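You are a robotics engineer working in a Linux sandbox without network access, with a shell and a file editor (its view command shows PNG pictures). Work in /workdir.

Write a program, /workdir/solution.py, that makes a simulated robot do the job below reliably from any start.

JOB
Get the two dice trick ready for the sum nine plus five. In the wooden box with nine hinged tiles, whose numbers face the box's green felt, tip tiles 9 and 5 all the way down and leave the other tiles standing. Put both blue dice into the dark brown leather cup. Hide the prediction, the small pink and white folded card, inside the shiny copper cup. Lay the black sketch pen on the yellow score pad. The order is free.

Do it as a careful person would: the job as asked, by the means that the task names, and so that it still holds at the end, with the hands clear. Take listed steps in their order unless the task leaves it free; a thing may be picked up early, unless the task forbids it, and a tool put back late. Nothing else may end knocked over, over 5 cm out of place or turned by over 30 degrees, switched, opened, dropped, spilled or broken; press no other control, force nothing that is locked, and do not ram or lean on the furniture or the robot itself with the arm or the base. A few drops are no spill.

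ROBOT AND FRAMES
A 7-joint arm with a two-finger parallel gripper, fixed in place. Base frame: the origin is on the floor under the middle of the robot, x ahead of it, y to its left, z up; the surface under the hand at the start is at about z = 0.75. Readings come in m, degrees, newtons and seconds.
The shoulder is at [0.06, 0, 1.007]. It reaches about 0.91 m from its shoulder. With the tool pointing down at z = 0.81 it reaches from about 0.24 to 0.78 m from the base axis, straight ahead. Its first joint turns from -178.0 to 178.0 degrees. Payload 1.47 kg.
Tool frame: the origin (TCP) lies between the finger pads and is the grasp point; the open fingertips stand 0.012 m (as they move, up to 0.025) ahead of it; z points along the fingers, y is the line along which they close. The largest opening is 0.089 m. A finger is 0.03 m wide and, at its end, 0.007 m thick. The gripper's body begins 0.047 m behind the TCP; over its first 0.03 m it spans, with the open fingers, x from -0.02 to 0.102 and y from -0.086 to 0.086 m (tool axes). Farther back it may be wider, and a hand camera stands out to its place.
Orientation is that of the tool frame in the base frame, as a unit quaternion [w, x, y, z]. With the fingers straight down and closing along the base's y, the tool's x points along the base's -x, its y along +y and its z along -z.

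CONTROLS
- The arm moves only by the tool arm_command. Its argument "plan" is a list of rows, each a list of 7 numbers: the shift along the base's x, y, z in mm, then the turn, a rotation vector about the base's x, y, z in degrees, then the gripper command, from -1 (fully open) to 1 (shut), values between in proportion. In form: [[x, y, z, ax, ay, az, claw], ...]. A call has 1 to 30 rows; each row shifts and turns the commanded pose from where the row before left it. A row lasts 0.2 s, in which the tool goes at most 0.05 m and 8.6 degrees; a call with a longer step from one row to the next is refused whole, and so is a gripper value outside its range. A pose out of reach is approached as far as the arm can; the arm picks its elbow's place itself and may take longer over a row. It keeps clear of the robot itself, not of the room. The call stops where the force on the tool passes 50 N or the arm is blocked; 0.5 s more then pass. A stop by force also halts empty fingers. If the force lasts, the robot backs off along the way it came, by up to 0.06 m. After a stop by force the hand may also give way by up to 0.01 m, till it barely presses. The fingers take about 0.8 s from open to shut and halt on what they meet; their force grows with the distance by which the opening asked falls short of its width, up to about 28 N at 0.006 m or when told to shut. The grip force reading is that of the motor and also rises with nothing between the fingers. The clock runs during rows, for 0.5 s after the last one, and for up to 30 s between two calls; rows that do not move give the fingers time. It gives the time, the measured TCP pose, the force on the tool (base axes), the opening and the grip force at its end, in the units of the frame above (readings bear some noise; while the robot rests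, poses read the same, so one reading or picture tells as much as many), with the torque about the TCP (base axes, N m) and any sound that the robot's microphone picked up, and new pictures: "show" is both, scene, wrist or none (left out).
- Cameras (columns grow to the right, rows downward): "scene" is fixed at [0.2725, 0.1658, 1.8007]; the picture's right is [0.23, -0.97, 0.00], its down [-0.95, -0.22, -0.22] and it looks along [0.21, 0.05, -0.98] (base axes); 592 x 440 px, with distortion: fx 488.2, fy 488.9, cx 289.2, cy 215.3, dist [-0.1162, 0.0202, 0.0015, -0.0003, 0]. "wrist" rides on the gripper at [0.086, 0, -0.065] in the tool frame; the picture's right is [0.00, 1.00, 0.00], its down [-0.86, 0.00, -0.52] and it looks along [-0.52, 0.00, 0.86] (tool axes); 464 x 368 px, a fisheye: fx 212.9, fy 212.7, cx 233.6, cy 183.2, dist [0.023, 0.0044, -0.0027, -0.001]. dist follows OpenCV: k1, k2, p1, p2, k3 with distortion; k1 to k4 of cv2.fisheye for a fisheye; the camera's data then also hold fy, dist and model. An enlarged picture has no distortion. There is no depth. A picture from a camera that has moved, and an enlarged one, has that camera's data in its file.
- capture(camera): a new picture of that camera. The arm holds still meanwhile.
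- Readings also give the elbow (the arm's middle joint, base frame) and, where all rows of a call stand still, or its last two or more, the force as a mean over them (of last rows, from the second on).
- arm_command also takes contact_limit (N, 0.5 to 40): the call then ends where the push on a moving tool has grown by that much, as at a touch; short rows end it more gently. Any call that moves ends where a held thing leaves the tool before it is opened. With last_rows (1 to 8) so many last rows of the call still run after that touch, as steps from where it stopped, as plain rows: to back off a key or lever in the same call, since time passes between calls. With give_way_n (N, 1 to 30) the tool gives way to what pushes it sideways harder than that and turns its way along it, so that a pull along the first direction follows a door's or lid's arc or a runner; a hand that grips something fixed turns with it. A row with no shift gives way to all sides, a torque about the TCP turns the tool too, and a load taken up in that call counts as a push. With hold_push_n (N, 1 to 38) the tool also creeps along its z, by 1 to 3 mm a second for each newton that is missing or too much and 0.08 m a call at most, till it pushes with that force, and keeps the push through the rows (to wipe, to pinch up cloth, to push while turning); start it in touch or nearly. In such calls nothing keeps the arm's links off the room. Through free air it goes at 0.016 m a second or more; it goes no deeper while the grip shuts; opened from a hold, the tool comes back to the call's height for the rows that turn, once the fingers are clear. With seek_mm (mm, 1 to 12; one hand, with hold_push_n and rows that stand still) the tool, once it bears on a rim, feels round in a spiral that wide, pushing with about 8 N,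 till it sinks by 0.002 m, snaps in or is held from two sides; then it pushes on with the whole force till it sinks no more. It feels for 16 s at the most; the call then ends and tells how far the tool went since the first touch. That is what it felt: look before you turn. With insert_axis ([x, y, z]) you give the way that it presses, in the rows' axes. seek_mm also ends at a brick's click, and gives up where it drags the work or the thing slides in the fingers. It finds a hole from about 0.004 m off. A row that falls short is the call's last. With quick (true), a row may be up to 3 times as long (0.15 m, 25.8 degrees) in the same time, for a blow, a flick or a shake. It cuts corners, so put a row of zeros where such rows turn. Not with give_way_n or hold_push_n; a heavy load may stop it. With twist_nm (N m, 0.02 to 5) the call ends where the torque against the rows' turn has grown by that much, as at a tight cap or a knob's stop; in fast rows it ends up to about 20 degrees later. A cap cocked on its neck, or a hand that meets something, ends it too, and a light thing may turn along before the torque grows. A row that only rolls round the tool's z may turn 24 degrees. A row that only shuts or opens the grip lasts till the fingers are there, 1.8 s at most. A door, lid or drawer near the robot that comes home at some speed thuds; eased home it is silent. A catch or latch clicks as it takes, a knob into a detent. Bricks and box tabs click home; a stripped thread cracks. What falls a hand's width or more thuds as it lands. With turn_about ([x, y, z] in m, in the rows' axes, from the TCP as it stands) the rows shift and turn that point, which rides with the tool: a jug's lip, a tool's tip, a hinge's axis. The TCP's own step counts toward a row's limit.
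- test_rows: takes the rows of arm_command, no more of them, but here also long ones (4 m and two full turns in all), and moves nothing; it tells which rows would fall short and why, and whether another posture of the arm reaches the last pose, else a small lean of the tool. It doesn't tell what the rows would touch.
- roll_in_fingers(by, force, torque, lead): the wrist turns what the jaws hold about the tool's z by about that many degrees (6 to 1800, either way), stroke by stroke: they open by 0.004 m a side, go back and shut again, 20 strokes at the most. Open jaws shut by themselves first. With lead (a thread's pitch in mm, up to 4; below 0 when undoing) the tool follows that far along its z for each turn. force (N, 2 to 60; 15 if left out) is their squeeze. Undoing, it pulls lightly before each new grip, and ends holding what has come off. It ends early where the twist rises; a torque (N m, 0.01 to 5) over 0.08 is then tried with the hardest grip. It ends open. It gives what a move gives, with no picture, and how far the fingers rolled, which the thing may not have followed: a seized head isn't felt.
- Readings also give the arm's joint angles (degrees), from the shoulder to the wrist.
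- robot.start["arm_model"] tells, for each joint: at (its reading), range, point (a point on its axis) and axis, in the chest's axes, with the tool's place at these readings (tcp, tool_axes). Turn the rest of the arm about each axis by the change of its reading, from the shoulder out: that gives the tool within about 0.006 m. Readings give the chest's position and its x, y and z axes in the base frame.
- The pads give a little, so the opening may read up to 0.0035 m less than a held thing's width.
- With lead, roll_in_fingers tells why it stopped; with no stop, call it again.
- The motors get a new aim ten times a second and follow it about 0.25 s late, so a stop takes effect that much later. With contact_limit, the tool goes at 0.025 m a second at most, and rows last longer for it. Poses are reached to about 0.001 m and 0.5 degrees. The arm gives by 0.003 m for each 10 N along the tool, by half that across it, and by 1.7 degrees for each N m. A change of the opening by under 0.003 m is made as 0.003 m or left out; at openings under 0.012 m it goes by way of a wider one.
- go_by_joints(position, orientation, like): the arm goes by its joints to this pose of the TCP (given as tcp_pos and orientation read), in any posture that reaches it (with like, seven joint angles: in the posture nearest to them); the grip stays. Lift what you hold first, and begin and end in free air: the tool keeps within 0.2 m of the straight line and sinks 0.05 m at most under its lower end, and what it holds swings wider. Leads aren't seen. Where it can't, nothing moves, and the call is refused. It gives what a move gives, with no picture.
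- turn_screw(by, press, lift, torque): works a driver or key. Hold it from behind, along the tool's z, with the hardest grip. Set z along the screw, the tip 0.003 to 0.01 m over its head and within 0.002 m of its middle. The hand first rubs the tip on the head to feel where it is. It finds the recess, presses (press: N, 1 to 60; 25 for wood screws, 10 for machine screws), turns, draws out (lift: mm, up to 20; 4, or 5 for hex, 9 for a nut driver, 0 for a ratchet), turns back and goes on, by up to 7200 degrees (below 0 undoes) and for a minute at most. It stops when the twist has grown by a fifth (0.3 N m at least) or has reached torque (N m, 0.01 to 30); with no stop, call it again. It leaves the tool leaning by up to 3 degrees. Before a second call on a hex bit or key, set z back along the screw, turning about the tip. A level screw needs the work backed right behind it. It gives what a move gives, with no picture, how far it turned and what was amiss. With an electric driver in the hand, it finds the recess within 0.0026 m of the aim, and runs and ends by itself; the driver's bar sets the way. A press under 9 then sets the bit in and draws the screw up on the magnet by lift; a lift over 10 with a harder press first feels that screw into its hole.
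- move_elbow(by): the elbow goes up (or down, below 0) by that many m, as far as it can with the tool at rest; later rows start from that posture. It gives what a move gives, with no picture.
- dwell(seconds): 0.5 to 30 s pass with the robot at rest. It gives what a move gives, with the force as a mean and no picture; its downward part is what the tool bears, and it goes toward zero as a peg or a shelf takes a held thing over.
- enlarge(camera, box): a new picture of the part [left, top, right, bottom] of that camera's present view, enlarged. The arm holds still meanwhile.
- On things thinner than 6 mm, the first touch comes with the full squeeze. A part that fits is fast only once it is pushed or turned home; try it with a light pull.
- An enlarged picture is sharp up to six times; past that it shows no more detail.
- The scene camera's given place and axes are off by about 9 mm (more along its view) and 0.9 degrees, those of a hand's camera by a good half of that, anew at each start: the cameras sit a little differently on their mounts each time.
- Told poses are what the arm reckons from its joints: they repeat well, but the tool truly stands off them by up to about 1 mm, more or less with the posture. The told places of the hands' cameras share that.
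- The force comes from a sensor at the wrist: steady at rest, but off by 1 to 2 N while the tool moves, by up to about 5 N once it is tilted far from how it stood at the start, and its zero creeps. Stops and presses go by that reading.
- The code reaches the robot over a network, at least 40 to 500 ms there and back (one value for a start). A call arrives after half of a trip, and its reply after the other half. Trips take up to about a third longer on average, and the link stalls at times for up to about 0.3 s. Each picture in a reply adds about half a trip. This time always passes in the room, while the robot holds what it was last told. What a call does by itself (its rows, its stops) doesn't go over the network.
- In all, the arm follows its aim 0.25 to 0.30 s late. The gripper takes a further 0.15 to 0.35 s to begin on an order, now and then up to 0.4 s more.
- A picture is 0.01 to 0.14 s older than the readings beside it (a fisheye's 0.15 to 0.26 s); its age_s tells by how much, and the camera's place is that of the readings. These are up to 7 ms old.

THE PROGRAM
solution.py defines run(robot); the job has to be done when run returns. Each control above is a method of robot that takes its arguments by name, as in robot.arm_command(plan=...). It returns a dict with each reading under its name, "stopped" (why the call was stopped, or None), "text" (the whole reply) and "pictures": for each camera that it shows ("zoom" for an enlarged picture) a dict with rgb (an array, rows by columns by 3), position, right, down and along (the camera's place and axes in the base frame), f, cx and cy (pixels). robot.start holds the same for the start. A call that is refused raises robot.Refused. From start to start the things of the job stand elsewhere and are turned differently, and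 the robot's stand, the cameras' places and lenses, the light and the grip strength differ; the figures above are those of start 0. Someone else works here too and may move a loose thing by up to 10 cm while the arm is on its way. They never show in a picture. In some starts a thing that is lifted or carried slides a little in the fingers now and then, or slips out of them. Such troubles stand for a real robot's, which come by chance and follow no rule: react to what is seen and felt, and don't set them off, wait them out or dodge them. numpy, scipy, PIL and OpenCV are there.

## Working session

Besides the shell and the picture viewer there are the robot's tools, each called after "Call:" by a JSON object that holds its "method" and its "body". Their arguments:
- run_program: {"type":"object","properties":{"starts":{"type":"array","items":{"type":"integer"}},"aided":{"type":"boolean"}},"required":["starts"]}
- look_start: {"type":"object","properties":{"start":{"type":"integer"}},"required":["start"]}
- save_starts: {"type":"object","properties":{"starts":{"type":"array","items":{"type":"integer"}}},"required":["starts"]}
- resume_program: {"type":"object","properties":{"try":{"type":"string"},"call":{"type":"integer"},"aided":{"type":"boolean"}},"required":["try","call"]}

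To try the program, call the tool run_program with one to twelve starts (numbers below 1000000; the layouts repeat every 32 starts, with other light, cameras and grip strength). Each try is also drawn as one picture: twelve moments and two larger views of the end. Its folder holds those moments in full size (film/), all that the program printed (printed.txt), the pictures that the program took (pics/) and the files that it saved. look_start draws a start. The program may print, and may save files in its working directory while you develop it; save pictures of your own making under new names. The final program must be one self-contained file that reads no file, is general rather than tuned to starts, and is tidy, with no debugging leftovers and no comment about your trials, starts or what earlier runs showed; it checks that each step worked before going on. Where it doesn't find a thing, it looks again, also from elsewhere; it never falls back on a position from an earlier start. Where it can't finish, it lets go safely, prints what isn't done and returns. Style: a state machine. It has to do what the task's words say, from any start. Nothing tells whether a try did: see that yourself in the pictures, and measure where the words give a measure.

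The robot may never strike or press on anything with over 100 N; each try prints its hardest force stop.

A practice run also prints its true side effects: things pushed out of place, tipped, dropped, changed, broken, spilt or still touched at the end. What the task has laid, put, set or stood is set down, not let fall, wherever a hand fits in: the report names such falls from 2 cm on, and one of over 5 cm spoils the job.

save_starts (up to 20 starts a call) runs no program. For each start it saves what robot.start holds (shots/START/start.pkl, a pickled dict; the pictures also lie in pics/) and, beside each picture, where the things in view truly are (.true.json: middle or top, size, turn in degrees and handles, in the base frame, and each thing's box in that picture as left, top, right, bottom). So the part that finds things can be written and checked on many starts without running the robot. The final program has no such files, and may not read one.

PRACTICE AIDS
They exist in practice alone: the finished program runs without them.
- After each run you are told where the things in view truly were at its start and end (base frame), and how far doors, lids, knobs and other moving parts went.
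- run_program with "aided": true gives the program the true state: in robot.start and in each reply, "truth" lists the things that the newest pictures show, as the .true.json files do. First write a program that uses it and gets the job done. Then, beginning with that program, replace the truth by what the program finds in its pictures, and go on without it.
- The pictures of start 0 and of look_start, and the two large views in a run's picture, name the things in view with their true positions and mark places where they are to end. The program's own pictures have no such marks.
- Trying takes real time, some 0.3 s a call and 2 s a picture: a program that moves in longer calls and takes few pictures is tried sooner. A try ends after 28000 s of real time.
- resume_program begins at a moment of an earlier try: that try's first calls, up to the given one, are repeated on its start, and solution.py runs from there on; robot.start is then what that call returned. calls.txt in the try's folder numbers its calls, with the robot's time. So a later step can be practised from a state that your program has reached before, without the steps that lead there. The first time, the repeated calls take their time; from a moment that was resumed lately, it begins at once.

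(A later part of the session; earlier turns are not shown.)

View /workdir/tmp/a.png

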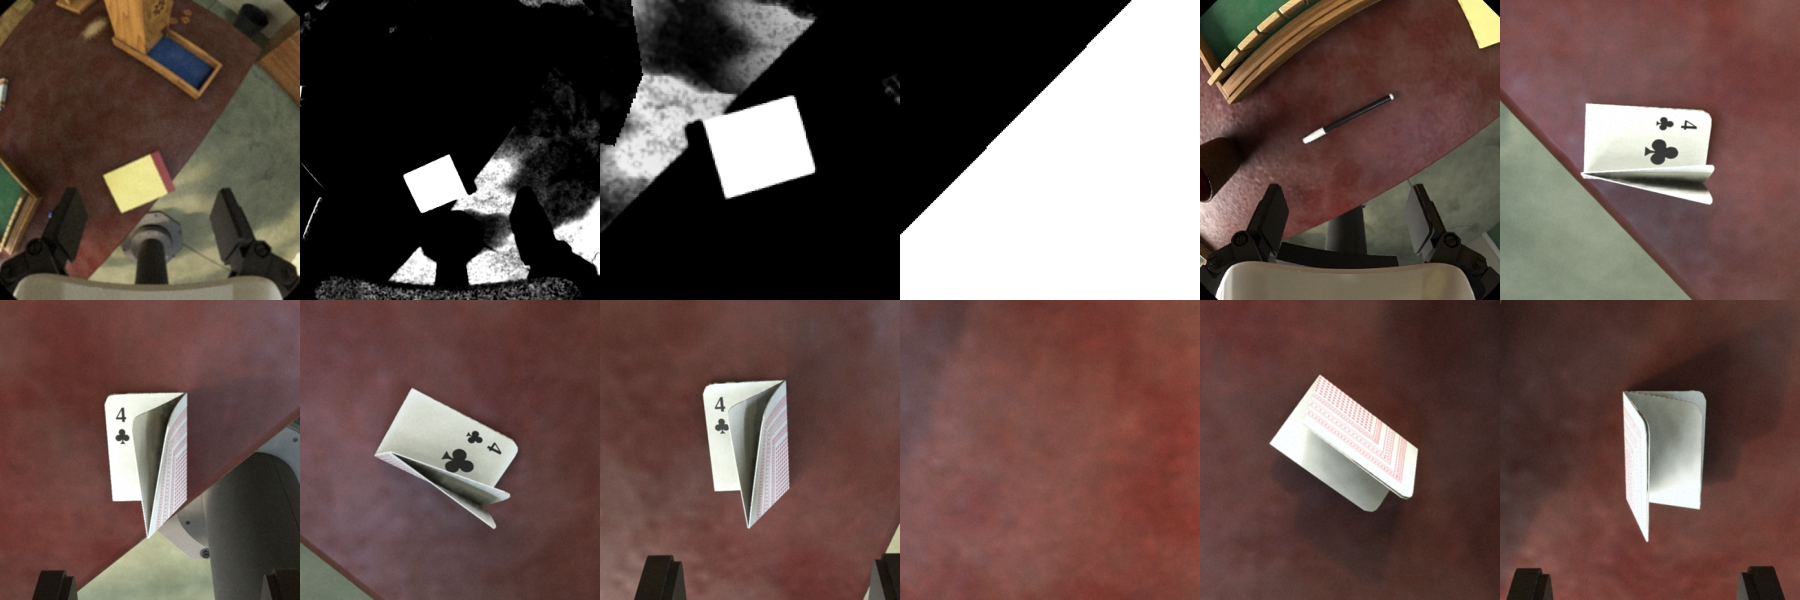

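```bash
cd /workdir; ls; wc -l src/*.py; cat build.sh; cat dev/t_pad.py
```

```text
build.sh
dev
pics
runs
shots
solution.py
src
start0
tmp
  164 src/a_base.py
  413 src/b2_sight.py
  160 src/b_view.py
  122 src/c_arm.py
  166 src/d_plan.py
  354 src/e_job.py
 1379 total
#!/bin/bash
cd /workdir
cat src/a_base.py src/b_view.py src/b2_sight.py src/c_arm.py src/d_plan.py src/e_job.py "$@" > solution.py
python3 -c "import ast;ast.parse(open('solution.py').read())" && wc -l solution.py
from off import *
ims=[]
run='/workdir/runs/018_start113'; V=load(run); c=[0.592,-0.049]
plan=Plan(V[:7],np.array(c+[0.75]),0.2,0.008,0.002); tb=np.load(run+'/table.npy')
ims+= [V[3].rgb[:,50:418],255*V[3].colours.yellow[:,50:418],255*plan.map('yellow'),255*plan.inside(tb)]
print([(round(b.length,3),round(b.width,3)) for b in plan.blobs((plan.map("yellow") > 0.5) & grow(plan.inside(tb), 10), bridge=0.008, pare=0.008)])
v=V[3]
for q in ([0.592,-0.049],[0.5,-0.15]):
    p=v.project(np.array(q+[0.758])).astype(int); print(np.median(v.rgb[p[1]-6:p[1]+6,p[0]-6:p[0]+6].reshape(-1,3),axis=0),v.colours.light[p[1],p[0]].round(2))
W=load('/workdir/runs/018_start117'); ims.append(W[55].rgb[:,50:418])
W=load('/workdir/runs/018_start112'); ims+=[w.rgb for w in W if w.fit and w.fit[0]=='card'][:7]
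save(ims,6,300)
```

```bash
cd /workdir; cat src/a_base.py src/b_view.py
```

```text
"""Set up the two dice trick for nine plus five.

A state machine surveys the table with the wrist camera, calibrates that camera on the
table's grain, and then works through the dice, the card, the pen and the tiles. Each
thing is measured again just before it is touched, and each result is checked by sight.
Lengths are in metres and angles in degrees, in the robot's base frame.
"""
import itertools
from collections import Counter
from dataclasses import dataclass, replace
from enum import Enum, auto
from functools import cache, cached_property, partial

import cv2
import numpy as np
from scipy.optimize import least_squares
from scipy.spatial import ConvexHull
from scipy.spatial.transform import Rotation

TABLE = 0.75
UP = np.array([0.0, 0.0, 1.0])

# The robot.
SHOULDER = np.array([0.06, 0.0, 1.007])
WRIST_BEHIND, WRIST_ASIDE = 0.247, 0.076
ARM_SPAN = (0.215, 0.638)
FULL_OPENING = 0.089
CAMERA_IN_TOOL = np.array([0.086, 0.0, -0.065])
TRAVEL_HEIGHT = TABLE + 0.15
HOVER, RELEASE = 0.07, 0.009
TOUCH = 4.0

# The things. Heights count from the table; the box's x points from the tiles to the felt.
DIE_EDGE = 0.018
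PEN_HALF, PEN_RADIUS, PEN_CAP = 0.070, 0.0045, 0.035
PAD_HALF, PAD_HEIGHT, PAD_BINDING = (0.074, 0.0525), 0.008, 0.022
CARD_HALF, CARD_FOLDS = (0.022, 0.0145), (62.0, 52.0, 72.0)
CUP_RADIUS, CUP_MOUTH = 0.0385, 0.036
CUP_HEIGHT = {"leather cup": 0.088, "copper cup": 0.081}
CUP_TAPER = {"leather cup": 0.06, "copper cup": 0.16}
BOX_HALF, BOX_HEIGHT = (0.105, 0.145), 0.036
FELT_X, FELT_SIDE, FELT_HEIGHT = (-0.0555, 0.097), 0.137, 0.007
TILE_PITCH, TILE_LENGTH, TILE_HINGE = 0.0295, 0.046, np.array([-0.060, 0.0, 0.019])
TILE_UP, TILE_DOWN, TILE_STROKE = -20.0, 98.0, 0.042
WANTED_TILES = (9, 5)
LOOSE = ("die", "card", "pen")


# ---------------------------------------------------------------- geometry

def wrap(angle, period=360.0):
    return (angle + period / 2) % period - period / 2


def heading(angle):
    return np.array([np.cos(np.radians(angle)), np.sin(np.radians(angle)), 0.0])


def angle_of(vector):
    return float(np.degrees(np.arctan2(vector[1], vector[0])))


def bearing(point):
    return angle_of(np.asarray(point)[:2] - SHOULDER[:2])


def turn(axis, angle):
    return Rotation.from_rotvec(np.radians(angle) * np.asarray(axis, float)).as_matrix()


def at_height(point, z):
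    return np.array([point[0], point[1], z])


def apart(a, b):
    return float(np.hypot(a[0] - b[0], a[1] - b[1]))


def corners(xs, ys, zs):
    return np.array(list(itertools.product(xs, ys, zs)), float)


def tool_axes(yaw, lean=0.0, toward=None):
    """Fingers down with the camera on the side `yaw`, then swung out toward a heading."""
    upright = np.column_stack([heading(yaw), heading(yaw - 90), -UP])
    return turn(heading((yaw if toward is None else toward) - 90), lean) @ upright


def wrist_roll(position, axes):
    """About the angle that the last joint needs for this pose."""
    return wrap(bearing(position) - angle_of(axes[:, 1]) - 90)


def reachable(position, axes):
    along = axes[:, 2]
    flange = position - WRIST_BEHIND * along - SHOULDER
    aside = flange - (flange @ along) * along
    span = np.linalg.norm(flange - WRIST_ASIDE * aside / np.linalg.norm(aside))
    return ARM_SPAN[0] < span < ARM_SPAN[1] and abs(wrist_roll(position, axes)) < 140


def fingertip(opening):
    """How far the fingertips stand ahead of the TCP; the fingers swing on a linkage."""
    return np.sqrt(0.055 ** 2 - (opening / 2 - 0.009) ** 2) - 0.030


def hand_blocks(opening):
    """One half of the hand as blocks ((x0, x1), (y0, y1), (z0, z1)) in the tool frame."""
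    tip, pad, finger = fingertip(opening), opening / 2, (-0.015, 0.015)
    return [(finger, (pad, pad + 0.007), (tip - 0.014, tip)),
            (finger, (pad, pad + 0.013), (tip - 0.042, tip - 0.014)),
            (finger, (pad, pad + 0.021), (tip - 0.050, tip - 0.042)),
            (finger, (pad, pad + 0.034), (tip - 0.065, tip - 0.050)),
            (finger, (0.0, 0.06 + 0.3 * opening), (-0.09, -0.040)),
            ((-0.025, 0.025), (0.0, 0.06), (-0.077, -0.047)),
            ((-0.04, 0.04), (0.0, 0.06), (-0.13, -0.077)),
            ((0.07, 0.103), (0.0, 0.017), (-0.09, -0.047)),
            ((0.04, 0.09), (0.0, 0.008), (-0.13, -0.09))]


@cache
def hand_points(opening):
    """Points on the hand's surface, in the tool frame."""
    points = []
    for block in hand_blocks(opening):
        step = 0.005 if block[2][1] > -0.04 else 0.011
        grid = corners(*(np.linspace(a, b, int(np.ceil((b - a) / step)) + 1) for a, b in block))
        low, high = np.transpose(block)
        points.append(grid[(np.isclose(grid, low) | np.isclose(grid, high)).any(axis=1)])
    half = np.vstack(points)
    return np.vstack([half, half * [1, -1, 1]])


@dataclass(eq=False)
class Pose:
    """Where a thing stands: the middle of its foot, its heading, and the side it lies on."""
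    foot: np.ndarray
    yaw: float = 0.0
    lie: int = 0

    def nudged(self, step):
        return replace(self, foot=self.place([step[0], step[1], 0.0]), yaw=self.yaw + step[2])

    def place(self, local):
        return np.asarray(local, float) @ turn(UP, self.yaw).T + self.foot

    def local(self, points):
        return (np.asarray(points, float) - self.foot) @ turn(UP, self.yaw)


@dataclass
class Solid:
    """An upright block with rounded corners that the hand has to keep clear of."""
    pose: Pose
    half: tuple
    height: float
    radius: float = 0.0

    def clearance(self, points):
        local = self.pose.local(points)
        over = np.abs(local[:, :2]) - self.half
        beside = np.hypot(*np.maximum(over, 0).T) + np.minimum(over.max(axis=1), 0) - self.radius
        return float(np.maximum(beside, local[:, 2] - self.height).min())


# ---------------------------------------------------------------- pictures

class View:
    """A picture with the geometry of its camera. `mount` corrects a hand camera's told pose."""

    def __init__(self, picture, tool=np.eye(3), mount=np.zeros(6), tcp=None, opening=None):
        self.picture, self.tool, self.tcp, self.opening = picture, tool, tcp, opening
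        self.rgb = np.ascontiguousarray(picture["rgb"])
        self.focal = np.array([picture["f"], picture.get("fy", picture["f"])], float)
        self.centre = np.array([picture["cx"], picture["cy"]], float) - 0.5
        self.fisheye = picture.get("model") == "fisheye"
        self.dist = np.array(picture.get("dist", np.zeros(5)), float)
        self.remount(mount)

    def remount(self, mount):
        told = np.column_stack([self.picture[name] for name in ("right", "down", "along")])
        self.axes = Rotation.from_rotvec(self.tool @ mount[3:]).as_matrix() @ told
        self.position = np.asarray(self.picture["position"]) + self.tool @ mount[:3]

    def project(self, points):
        x, y, z = np.moveaxis((np.asarray(points) - self.position) @ self.axes, -1, 0)
        if self.fisheye:
            off = np.hypot(x, y) + 1e-12
            theta = np.minimum(np.arctan2(off, z), 1.4)
            scale = theta * np.polyval([*self.dist[::-1], 1], theta ** 2) / off
            u, v = x * scale, y * scale
        else:
            k1, k2, p1, p2, k3 = self.dist
            x, y = x / np.maximum(z, 1e-3), y / np.maximum(z, 1e-3)
            r2 = np.minimum(x * x + y * y, 1.5)
            scale = 1 + r2 * (k1 + r2 * (k2 + r2 * k3))
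            u = x * scale + 2 * p1 * x * y + p2 * (r2 + 2 * x * x)
            v = y * scale + 2 * p2 * x * y + p1 * (r2 + 2 * y * y)
        return np.stack([u, v], axis=-1) * self.focal + self.centre

    def on_plane(self, pixels, z):
        """Where the rays through these pixels meet the level plane at height z."""
        flat = ((np.asarray(pixels, float) - self.centre) / self.focal).reshape(-1, 1, 2)
        if self.fisheye:
            flat = cv2.fisheye.undistortPoints(flat, np.eye(3), self.dist)
        else:
            flat = cv2.undistortPoints(flat, np.eye(3), self.dist)
        rays = np.column_stack([flat.reshape(-1, 2), np.ones(len(flat))]) @ self.axes.T
        points = self.position + rays * ((z - self.position[2]) / np.minimum(rays[:, 2:], -1e-3))
        return points.reshape(np.shape(pixels)[:-1] + (3,))

    def outline(self, shapes):
        """A mask of convex bodies, each given by its corners."""
        mask = np.zeros(self.rgb.shape[:2], np.uint8)
        for points in shapes:
            pixels = np.clip(self.project(points), -2000, 2000)
            cv2.fillConvexPoly(mask, cv2.convexHull(np.round(16 * pixels).astype(np.int32)), 1, shift=4)
        return mask

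    @cached_property
    def colours(self):
        return Colours(self.rgb)

    @cached_property
    def free(self):
        """The pixels that show the room, and neither the hand nor the fisheye's black border."""
        mask = np.ones(self.rgb.shape[:2], bool)
        if self.tcp is not None:
            blocks = [corners(*(np.linspace(a - 0.004, b + 0.004, 4) for a, b in block))
                      for block in hand_blocks(self.opening)[:7]]
            mask &= self.outline([(block * [1, side, 1]) @ self.tool.T + self.tcp
                                  for block in blocks for side in (1, -1)]) == 0
        if self.fisheye:
            rows, columns = np.indices(mask.shape)
            mask &= np.hypot(columns - self.centre[0], rows - self.centre[1]) < 1.05 * self.focal[0]
        return mask

    def sample(self, image, points):
        """The values of a picture-sized array at a two-dimensional array of points."""
        pixels = self.project(points).astype(np.float32)
        return cv2.remap(image.astype(np.float32), pixels[..., 0], pixels[..., 1], cv2.INTER_LINEAR)

    def shows(self, points):
        return self.sample(self.free, np.reshape(points, (1, -1, 3)))[0] > 0.99


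def level_grid(centre, half, step, z):
    """A square of points at height z; rows run along x and columns along y."""
    ticks = np.arange(-half, half + step / 2, step)
    x, y = np.meshgrid(centre[0] + ticks, centre[1] + ticks, indexing="ij")
    return np.dstack([x, y, np.full(x.shape, z)])


def blur(image, sigma):
    return cv2.GaussianBlur(image.astype(np.float32), (0, 0), sigma)


def shrink(mask, radius):
    kernel = cv2.getStructuringElement(cv2.MORPH_ELLIPSE, (2 * radius + 1,) * 2)
    return cv2.erode(mask.astype(np.uint8), kernel) > 0


def grow(mask, radius):
    return ~shrink(~mask, radius)


# ---------------------------------------------------------------- calibration

def table_grain(view, grid):
    """The table top's mottling seen from straight above, and where it is plain table."""
    flat = view.sample(blur(view.rgb, 0.8), grid) + 4
    red, green, blue = np.moveaxis(flat, 2, 0)
    steep = np.linalg.norm(grid - view.position, axis=2) < 1.8 * (view.position[2] - TABLE)
    plain = (view.sample(view.free, grid) > 0.99) & steep & (red > 1.12 * green)
    plain = shrink(plain & (green - blue < 0.3 * (red - blue) + 3), 3)
    weight = plain.astype(np.float32)
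    tone = np.log(red / (green + blue)) * weight
    grain = blur(tone, 1.2) / (blur(weight, 1.2) + 1e-3) - blur(tone, 8) / (blur(weight, 8) + 1e-3)
    return grain * weight, plain


def grain_matches(first, second, grid, reach, size=15):
    """Pairs of grid points at which two flattened pictures show the same patch of table."""
    (grain_a, plain_a), (grain_b, plain_b) = first, second
    both = cv2.blur((plain_a & plain_b).astype(np.float32), (2 * size + 1,) * 2) > 0.97
    step, edge, pairs = grid[1, 0, 0] - grid[0, 0, 0], size + reach, []
    for i, j in itertools.product(range(edge, len(grid) - edge, 10), repeat=2):
        if not both[i, j]:
            continue
        score = cv2.matchTemplate(grain_b[i - edge:i + edge + 1, j - edge:j + edge + 1],
                                  grain_a[i - size:i + size + 1, j - size:j + size + 1], cv2.TM_CCOEFF_NORMED)
        r, c = np.unravel_index(score.argmax(), score.shape)
        if score[r, c] > 0.6 and 0 < min(r, c) and max(r, c) < 2 * reach:
            fine = [(a - b) / (2 * (a + b - 2 * m) - 1e-9) for a, m, b in (score[r - 1:r + 2, c], score[r, c - 1:c + 2])]
            pairs.append((grid[i, j], grid[i, j] + step * np.array([r - reach + fine[0], c - reach + fine[1], 0])))
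    return np.array(pairs)


def calibrate(views, centre):
    """The hand camera's shift and turn on its mount that make all views of the table agree."""
    grid = level_grid(centre, 0.5, 0.002, TABLE)
    spread = np.array([0.005] * 3 + [0.01] * 3)
    mount = np.zeros(6)
    for reach in (14, 4):
        grains = [table_grain(view, grid) for view in views]
        links = []
        for a, b in itertools.combinations(range(len(views)), 2):
            pairs = grain_matches(grains[a], grains[b], grid, reach)
            if len(pairs):
                pairs = pairs[::1 + len(pairs) // 60]
                links.append((views[a], views[a].project(pairs[:, 0]), views[b], views[b].project(pairs[:, 1])))

        def misfit(scaled):
            for view in views:
                view.remount(scaled * spread)
            gaps = [(a.on_plane(pa, TABLE) - b.on_plane(pb, TABLE))[:, :2].ravel() for a, pa, b, pb in links]
            return np.concatenate([*gaps, 0.001 * scaled]) / 0.001

        fit = least_squares(misfit, mount / spread, loss="soft_l1")
        mount = fit.x * spread
        for view in views:
            view.remount(mount)
    return mount
```

```bash
cd /workdir; cat src/b2_sight.py
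```

```text
# ---------------------------------------------------------------- finding things

def ramp(value, low, high):
    return np.clip((value - low) / (high - low), 0, 1)


class Colours:
    """How much each pixel looks like each material, from 0 to 1."""

    def __init__(self, rgb):
        self.tone = np.log(blur(rgb, 0.7) + 4)
        red, green, blue = np.moveaxis(self.tone, 2, 0)
        warm, cool = red - green, blue - green
        reddish = (warm > 0.17) & (cool > -0.25)
        level = np.median(green[reddish] if reddish.mean() > 0.02 else green)
        self.light, self.glow = green - level, red - level
        self.blue = ramp(cool - warm, 0.2, 0.45) * ramp(cool, 0.1, 0.25)
        self.felt = ramp(-warm, 0.1, 0.35) * ramp(-cool, 0.0, 0.15)
        washed_out = ramp(np.exp(green), 190, 215) * ramp(-warm, -0.1, -0.04)
        self.yellow = np.maximum(ramp(-cool - 2 * np.abs(warm), 0.05, 0.2) * ramp(self.light, 0.6, 0.9), washed_out)
        self.wood = ramp(-cool, 0.16, 0.26) * ramp(self.light - warm, -0.2, 0.0) * (1 - self.felt)
        self.copper = ramp(warm, 0.45, 0.7) * ramp(-cool, 0.25, 0.5)
        self.hollow = ramp(-self.glow, 0.1, 0.6) * ramp(warm, 0.15, 0.35) * ramp(cool, -0.35, -0.2)
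        coloured = np.maximum.reduce([self.blue, self.felt, ramp(-cool, 0.2, 0.32)])
        grey = ramp(-warm, -0.16, -0.06) * ramp(-cool, -0.16, -0.08) * ramp(self.light, -0.3, 0.2)
        self.white = ramp(self.light - warm, 0.4, 0.8) * (1 - coloured)
        self.pale = np.maximum(grey, ramp(self.light - warm, 0.25, 0.55)) * (1 - coloured)
        self.unred = ramp(blur(rgb, 1.2) @ np.float32([-0.72, 0.5, 0.5]), 0.0, 5.0)
        self.table = ramp(warm, 0.1, 0.2) * ramp(cool + 0.5 * warm, -0.15, -0.05) * (1 - self.pale)


@dataclass
class Blob:
    """A patch of one material, measured by the smallest rectangle round it."""
    pose: Pose
    length: float
    width: float
    area: float


class Plan:
    """Maps of materials on a level grid, blended from the views that see each point best."""

    def __init__(self, views, centre, half, height, step=0.002, slant=55.0):
        self.views, self.centre, self.half, self.step = views, centre, half, step
        self.grid = level_grid(centre, half, step, TABLE + height)
        self.pixels, self.trust = [], []
        for view in views:
            steep = (view.position[2] - TABLE - height) / np.linalg.norm(self.grid - view.position, axis=2)
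            pixels = view.project(self.grid).astype(np.float32)
            free = cv2.remap(view.free.astype(np.float32), pixels, None, cv2.INTER_LINEAR) > 0.99
            self.pixels.append(pixels)
            self.trust.append((free * (steep > np.cos(np.radians(slant))) * steep ** 10).astype(np.float32))
        self.weight = sum(self.trust)
        self.seen = self.weight > 0

    def map(self, material):
        total = sum(trust * cv2.remap(getattr(view.colours, material), pixels, None, cv2.INTER_LINEAR)
                    for view, pixels, trust in zip(self.views, self.pixels, self.trust))
        return total / (self.weight + 1e-9)

    def cells(self, points):
        """Columns and rows of points."""
        return ((np.asarray(points) - self.grid[0, 0])[..., 1::-1] / self.step).astype(np.float32)

    def covers(self, points):
        return self.mean(self.seen.astype(np.float32), points) > 0.9

    def best_view(self, point):
        return self.views[int(np.argmax([self.mean(trust, [point]) for trust in self.trust]))]

    def points(self, contour):
        contour = contour.reshape(-1, 2)
        return self.grid[contour[:, 1], contour[:, 0]]

    def inside(self, polygon):
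        mask = np.zeros(self.seen.shape, np.uint8)
        return cv2.fillConvexPoly(mask, np.round(self.cells(polygon)).astype(np.int32), 1) > 0

    def blobs(self, mask, bridge=0.0, pare=0.0):
        """Patches of a mask, the largest first, after closing gaps and paring off thin parts."""
        bridge, pare = round(bridge / self.step), round(pare / self.step)
        mask = grow(shrink(shrink(grow(mask, bridge), bridge), pare), pare)
        found = []
        for contour in cv2.findContours(mask.astype(np.uint8), cv2.RETR_EXTERNAL, cv2.CHAIN_APPROX_SIMPLE)[0]:
            (x, y), (a, b), yaw = cv2.minAreaRect(self.points(contour)[:, :2].astype(np.float32))
            found.append(Blob(Pose(np.array([x, y, TABLE]), yaw if a > b else yaw + 90),
                              max(a, b) + self.step, min(a, b) + self.step, cv2.contourArea(contour) * self.step ** 2))
        return sorted(found, key=lambda blob: -blob.area)

    def mean(self, image, points):
        return float(cv2.remap(image, self.cells(points)[None], None, cv2.INTER_LINEAR).mean())


def patch(xs, ys, z=0.0, step=0.002):
    """Points that fill a level rectangle."""
    return corners(*(np.linspace(a, b, int(np.ceil((b - a) / step)) + 1) for a, b in (xs, ys)), [z])


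def climb(score, pose, shift, swing, rounds=4):
    """Improve a pose by ever smaller steps; gives the score and the pose."""
    best = score(pose)
    for _ in range(rounds):
        steps = [sign * step for step in np.diag([shift, shift, swing]) for sign in (1, -1)]
        for _ in range(12):
            value, trial = max(((score(p), p) for p in map(pose.nudged, steps)), key=lambda pair: pair[0])
            if value <= best:
                break
            best, pose = value, trial
        shift, swing = shift / 2, swing / 2
    return best, pose


def table_outline(plan):
    """The convex outline of the dark red table top."""
    mask = grow(shrink(plan.map("table") > 0.6, 3), 3)
    contours = cv2.findContours(mask.astype(np.uint8), cv2.RETR_EXTERNAL, cv2.CHAIN_APPROX_SIMPLE)[0]
    return plan.points(cv2.convexHull(max(contours, key=cv2.contourArea)))


def silhouette_score(evidence, bodies):
    """Rates a pose by the share of its outline that the pictures bear out, less what is left over."""
    totals = [float(np.maximum(image, 0).sum()) for _, image in evidence]

    def score(pose):
        shapes = [pose.place(body) for body in bodies[pose.lie]]
        value = 0.0
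        for (view, image), total in zip(evidence, totals):
            value += cv2.sumElems(cv2.multiply(image, view.outline(shapes), dtype=cv2.CV_32F))[0] / max(total, 1.0)
        return value / len(evidence)
    return score


def ball(view, point, radius):
    """The pixels that a ball round a point would cover."""
    rows, columns = np.indices(view.rgb.shape[:2])
    middle, depth = view.project(point), (point - view.position) @ view.axes[:, 2]
    return np.hypot(columns - middle[0], rows - middle[1]) < view.focal[0] * radius / depth


def best_fit(fits):
    return max(fits, key=lambda fit: fit[0])


def ranked(fits, least):
    return [pose for value, pose in sorted(fits, key=lambda fit: -fit[0]) if value > least]


# Each kind of thing has a `spot` function, which lists likely places on a plan, and a
# `fit` function, which measures it in close views and gives a score with the pose.

def spot_dice(plan, table):
    return [blob.pose for blob in plan.blobs((plan.map("blue") > 0.4) & grow(plan.inside(table), 5), bridge=0.003)
            if blob.width > 0.011 and blob.length < 0.05 and blob.area > 1.2e-4]


def die_body():
    half, worn = DIE_EDGE / 2, DIE_EDGE / 2 - 0.0015
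    signs = corners((-1, 1), (-1, 1), (-1, 1))
    return np.vstack([signs * np.roll([half, worn, worn], k) for k in range(3)]) + half * UP


def fit_die(views, guess, table):
    evidence = []
    for view in views:
        blue = (view.colours.blue > 0.5).astype(np.uint8)
        cv2.drawContours(blue, cv2.findContours(blue, cv2.RETR_EXTERNAL, cv2.CHAIN_APPROX_SIMPLE)[0], -1, 1, cv2.FILLED)
        blue = blue * ball(view, guess.foot + DIE_EDGE / 2 * UP, 0.021)
        evidence.append((view, (2.0 * blue - 1).astype(np.float32) * view.free))
    score = silhouette_score(evidence, [[die_body()]])
    return best_fit(climb(score, guess.nudged([0, 0, swing]), 0.002, 8.0) for swing in (0, 30, -30))


def pen_score(plan):
    """Rates a pen's pose by its white cap and its black barrel against what lies beside them."""
    white, glow = plan.map("white"), plan.map("glow")
    cap = patch((PEN_HALF - PEN_CAP + 0.002, PEN_HALF - 0.002), (-0.003, 0.003))
    barrel = patch((0.007 - PEN_HALF, PEN_HALF - PEN_CAP - 0.003), (-0.002, 0.002))
    beside = np.array([0.0, 0.011, 0.0])

    def score(pose):
        cap_contrast = plan.mean(white, pose.place(cap)) - plan.mean(white, pose.place([*(cap + beside), *(cap - beside)]))
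        flanks = min(plan.mean(glow, pose.place(barrel + side * beside)) for side in (1, -1))
        barrel_contrast = flanks - plan.mean(glow, pose.place(barrel))
        return float(np.sqrt(max(cap_contrast, 0.0) * max(barrel_contrast, 0.0)))
    return score


def spot_pen(plan, table):
    score, fits = pen_score(plan), []
    for blob in plan.blobs((plan.map("white") > 0.4) & grow(plan.inside(table), 5), pare=0.002):
        if 0.018 < blob.length < 0.065 and blob.width < 0.024:
            guesses = [Pose(blob.pose.foot - (PEN_HALF - PEN_CAP / 2) * heading(yaw), yaw) for yaw in range(0, 360, 4)]
            fits.append(climb(score, max(guesses, key=score), 0.002, 2.0))
    return ranked(fits, 0.25)


def fit_pen(views, guess, table):
    plan = Plan(views, guess.foot, 0.1, guess.foot[2] - TABLE + PEN_RADIUS, 0.0005, slant=70)
    return climb(pen_score(plan), guess, 0.002, 2.0)


def spot_card(plan, table):
    mask = (plan.map("pale") > 0.5) & shrink(plan.inside(table), 2)
    white, middle = plan.map("white"), patch((-0.01, 0.01), (-0.006, 0.006))
    return ranked([(plan.mean(white, blob.pose.place(middle)) - abs(np.log(blob.area / 1.4e-3)), blob.pose)
                   for blob in plan.blobs(mask, bridge=0.002, pare=0.002)
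                   if 0.028 < blob.length < 0.075 and 0.017 < blob.width < 0.058], -1.2)


@cache
def card_bodies():
    """For each side that the card can rest on, its flat half and its doubled half, hinge first."""
    half, width = CARD_HALF[0], 2 * CARD_HALF[1]
    hinge = np.array([[-half, 0, 0], [half, 0, 0]])
    flat = np.vstack([hinge, hinge + [0, width, 0]])
    doubled = np.vstack([hinge, [[x, width * np.cos(np.radians(fold)), width * np.sin(np.radians(fold))]
                                 for x, fold in zip((-half, half, half), CARD_FOLDS)]])
    middle = (flat.mean(axis=0) + doubled.mean(axis=0)) / 2
    sides = [-UP]
    for normal in ConvexHull(np.vstack([flat, doubled])).equations[:, :3]:
        if all(normal @ side < 0.9 for side in sides):
            sides.append(normal)
    lies = []
    for side in sides:
        tumble = Rotation.align_vectors([-UP], [side])[0]
        halves = [tumble.apply(part - middle) for part in (flat, doubled)]
        lies.append([part - UP * np.vstack(halves)[:, 2].min() for part in halves])
    return lies


def fit_card(views, guess, table):
    """With views from two sides, every lie and heading is tried."""
    evidence = []
    for view in views:
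        rows, columns = np.indices(view.rgb.shape[:2])
        colours = view.colours
        pale = cv2.morphologyEx(colours.pale, cv2.MORPH_CLOSE, np.ones((5, 5), np.uint8))
        plan = Plan([view], guess.foot, 0.1, 0.0)
        cells = plan.cells(view.on_plane(np.dstack([columns, rows]), TABLE))
        over_table = cv2.remap(shrink(plan.inside(table), 3).astype(np.uint8), cells, None, cv2.INTER_NEAREST)
        backdrop = np.maximum.reduce([colours.table, colours.yellow, colours.felt]) * (1 - pale)
        near = ball(view, guess.foot + 0.01 * UP, 0.042)
        evidence.append((view, (pale * over_table * near - backdrop).astype(np.float32) * view.free))
    score = silhouette_score(evidence, card_bodies())
    guesses = [guess]
    if len(views) > 1:
        guesses = ranked([climb(score, Pose(guess.foot, yaw, lie), 0.004, 12.0, rounds=1)
                          for lie in range(len(card_bodies())) for yaw in range(0, 360, 45)], -np.inf)[:5]
    return best_fit(climb(score, pose, 0.002, 6.0, rounds=3) for pose in guesses)


def spot_pad(plan, table):
    """The pad's x points to its red binding."""
    found, redness = [], plan.map("glow") - 0.5 * plan.map("light")
    sheet = PAD_HALF[0] - PAD_BINDING / 2
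    binding = patch((sheet + 0.006, sheet + PAD_BINDING - 0.006), (-0.04, 0.04))
    for blob in plan.blobs((plan.map("yellow") > 0.5) & grow(plan.inside(table), 10), bridge=0.008, pare=0.008):
        if 0.11 < blob.length < 0.145 and 0.09 < blob.width < 0.122:
            ends = [blob.pose.nudged([0, 0, flip]) for flip in (0, 180)]
            found.append(max(ends, key=lambda pose: plan.mean(redness, pose.place(binding))).nudged([PAD_BINDING / 2, 0, 0]))
    return found


def fit_rectangle(view, guess, material, height, xs, side):
    """Fit a level rectangle of one material by the contrast across its edges."""
    plan = Plan([view], guess.foot, side + 0.09, height, 0.001, slant=70)
    image = ((plan.map(material) - 0.5) * plan.seen).astype(np.float32)

    def edges(near, far):
        across, flank = (0.01 - side, side - 0.01), patch((xs[0] + 0.01, xs[1] - 0.01), (side + near, side + far))
        return np.vstack([patch((xs[0] - far, xs[0] - near), across), patch((xs[1] + near, xs[1] + far), across),
                          flank, flank * [1, -1, 1]])

    def contrast(width):
        within, without = edges(-width, 0.0), edges(0.0, width)
        return lambda pose: plan.mean(image, pose.place(within)) - plan.mean(image, pose.place(without))

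    value, pose = climb(contrast(0.016), guess, 0.004, 1.0)
    in_view = plan.mean(plan.seen.astype(np.float32), pose.place(edges(-0.016, 0.016)))
    return value / max(in_view, 0.4), climb(contrast(0.005), pose, 0.001, 1.0)[1]


def fit_pad(views, guess, table):
    return fit_rectangle(views[-1], guess, "yellow", PAD_HEIGHT, (-PAD_HALF[0], PAD_HALF[0] - PAD_BINDING), PAD_HALF[1])


def spot_box(plan, table):
    """The box is the long felt tray; the tiles stand on the side with the broad band of wood."""
    fits, wood = [], plan.map("wood")
    band = patch((-BOX_HALF[0] + 0.01, FELT_X[0] - 0.01), (-0.12, 0.12), step=0.005)
    for blob in plan.blobs((plan.map("felt") > 0.5) & plan.inside(table), bridge=0.02, pare=0.008):
        if 0.24 < blob.length < 0.3 and 0.105 < blob.width < 0.18:
            sides = [blob.pose.nudged([0, 0, side]).nudged([-np.mean(FELT_X), 0, 0]) for side in (90, -90)]
            fits.append(best_fit((plan.mean(wood, pose.place(band)), pose) for pose in sides))
    return ranked(fits, 0.4)


def tile_point(number, angle, out):
    """A point of a tile's middle line in the box's frame; from the felt, the numbers rise to the right."""
    return TILE_HINGE + [out * np.sin(np.radians(angle)), (number - 5) * TILE_PITCH, out * np.cos(np.radians(angle))]


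def fit_box(views, guess, table):
    """The felt gives the box's pose, and the dark gaps between the tiles its exact place along their row."""
    view = views[-1]
    value, box = fit_rectangle(view, guess, "felt", FELT_HEIGHT, FELT_X, FELT_SIDE)
    gaps = np.array([[tile_point(number + 0.5, TILE_UP, out) for out in (0.012, 0.02, 0.028, 0.036)] for number in range(1, 9)])
    shifted = [box.nudged([0, shift, 0]) for shift in np.arange(-0.008, 0.0081, 0.0005)]
    return value, min(shifted, key=lambda pose: view.sample(view.colours.light, pose.place(gaps)).max(axis=1).mean())


def tiles_down(view, box):
    """A tile that is all the way down hides the felt before its hinge for its whole length."""
    def felt_at_end(number):
        end = tile_point(number, TILE_DOWN, TILE_LENGTH) + patch((-0.01, -0.005), (-0.005, 0.005), 0.003)
        return view.sample(view.colours.felt, box.place(end)[None]).mean()

    return {number for number in range(1, 10) if felt_at_end(number) < 0.5}


def spot_cup(name, plan, table):
    """The copper cup shows by its colour, the leather cup by its dark red hollow, and both by a round rim."""
    plan = Plan(plan.views, plan.centre, plan.half, 0.07)
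    copper = plan.map("copper")
    if name == "copper cup":
        mask, least = copper > 0.4, 1.2e-3
    else:
        mask, least = (plan.map("hollow") > 0.5) & (blur(copper, 0.015 / plan.step) < 0.2), 3e-4
    blobs = [blob for blob in plan.blobs(mask & grow(plan.inside(table), 10), bridge=0.004, pare=0.004)
             if blob.area > least and blob.length < 0.17]
    return ranked([fit_cup(name, [plan.best_view(blob.pose.foot)], blob.pose, table) for blob in blobs], 0.0)


def fit_cup(name, views, guess, table):
    """The rim is the circle along which the edges run round; the hollow tells which cup it is."""
    view, step = views[-1], 0.0005
    plan = Plan([view], guess.foot, CUP_RADIUS + 0.045, CUP_HEIGHT[name], step, slant=70)
    tone = cv2.remap(view.colours.tone, plan.pixels[0], None, cv2.INTER_LINEAR)
    dx, dy = (cv2.Sobel(blur(tone, 1.0), cv2.CV_32F, *order) / 8 for order in ((0, 1), (1, 0)))
    share = shrink(plan.seen, 3) / ((dx * dx + dy * dy).sum(axis=2) + 0.03 ** 2)
    fields = (dx * dx - dy * dy).sum(axis=2) * share, (2 * dx * dy).sum(axis=2) * share
    x, y, _ = np.moveaxis(level_grid([0, 0], CUP_RADIUS + 0.002, step, 0), 2, 0)
    ring = np.clip(1 - np.abs(np.hypot(x, y) - CUP_RADIUS + 0.0012) / 0.0025, 0, 1)
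    twice = 2 * np.arctan2(y, x)
    score = sum(cv2.filter2D(field, -1, (ring * wave / ring.sum()).astype(np.float32), borderType=cv2.BORDER_CONSTANT)
                for field, wave in zip(fields, (np.cos(twice), np.sin(twice))))
    best = np.unravel_index(score.argmax(), score.shape)
    hollow = np.linalg.norm(plan.grid - plan.grid[best], axis=2) < CUP_RADIUS - 0.004
    hollow &= plan.seen & (plan.map("unred") < 0.5)
    coppery = (plan.map("copper") * hollow).sum() > 0.25 * hollow.sum()
    return float(score[best]) * (coppery == (name == "copper cup")), Pose(at_height(plan.grid[best], TABLE))


def contents(view, cup, height):
    """The area within a cup that is neither red nor copper, measured at this height."""
    plan = Plan([view], cup.foot, CUP_RADIUS, height, 0.0005)
    within = np.linalg.norm((plan.grid - cup.foot)[..., :2], axis=2) < CUP_RADIUS - 0.007
    return sum(blob.area for blob in plan.blobs((plan.map("unred") > 0.5) & within, bridge=0.001, pare=0.0005))


def card_in_fingers(view):
    """Does something other than the table show just beyond the fingertips?"""
    below = corners((-0.02, 0.02), (-0.025, 0.025), (0.024, 0.036)) @ view.tool.T + view.tcp
    return view.colours.unred[(view.outline([below]) > 0) & view.free].mean() > 0.08


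def pen_on_pad(view, pad):
    """Does most of the black barrel show on the yellow sheet?"""
    plan = Plan([view], pad.foot, 0.1, PAD_HEIGHT + PEN_RADIUS, 0.001)
    offsets = np.abs(pad.local(plan.grid)[..., :2] + [PAD_BINDING / 2, 0])
    sheet = (offsets < [PAD_HALF[0] - PAD_BINDING / 2 - 0.004, PAD_HALF[1] - 0.004]).all(axis=2)
    glow = plan.map("glow")
    dark = sheet & plan.seen & (glow < np.median(glow[sheet]) - 0.9)
    return any(blob.length > 0.072 and blob.width < 0.035 for blob in plan.blobs(dark, bridge=0.004, pare=0.001))


@dataclass(frozen=True)
class Kind:
    """How to find and measure a kind of thing, and the room that it takes up."""
    spot: callable
    fit: callable
    least_score: float
    radius: float
    height: float
    distance: float
    blocks: tuple
    sides: tuple = (0.0,)
    slant: float = 0.0
    tolerance: float = 0.007

    def solids(self, pose):
        return [Solid(pose.nudged([x, y, 0]), half, height, radius) for x, y, half, height, radius in self.blocks]


def cup_kind(name):
    return Kind(partial(spot_cup, name), partial(fit_cup, name), 0.38, 0.055, CUP_HEIGHT[name], 0.17,
                ((0, 0, (0, 0), CUP_HEIGHT[name], CUP_RADIUS),))


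BOX_BLOCKS = ((-0.08, 0, (0.025, BOX_HALF[1]), BOX_HEIGHT, 0), (-0.07, 0, (0.012, FELT_SIDE), 0.066, 0),
              (0.101, 0, (0.004, BOX_HALF[1]), BOX_HEIGHT, 0),
              *((0, y, (BOX_HALF[0], 0.004), BOX_HEIGHT, 0) for y in (-0.141, 0.141)))
KINDS = {
    "box": Kind(spot_box, fit_box, 0.45, 0.17, FELT_HEIGHT, 0.3, BOX_BLOCKS),
    "pad": Kind(spot_pad, fit_pad, 0.5, 0.11, PAD_HEIGHT, 0.26, ((0, 0, PAD_HALF, PAD_HEIGHT, 0),)),
    "leather cup": cup_kind("leather cup"),
    "copper cup": cup_kind("copper cup"),
    "die": Kind(spot_dice, fit_die, 0.55, 0.035, DIE_EDGE / 2, 0.2, ((0, 0, (0.009, 0.009), DIE_EDGE, 0.002),), slant=10.0),
    "card": Kind(spot_card, fit_card, 0.66, 0.05, 0.01, 0.2, ((0, 0, (0.02, 0.015), 0.027, 0.003),), (-70.0, 70.0), 25.0),
    "pen": Kind(spot_pen, fit_pen, 0.3, 0.09, PEN_RADIUS, 0.22, ((0, 0, (PEN_HALF, 0), 0.01, 0.005),), slant=10.0, tolerance=0.011),
}
```

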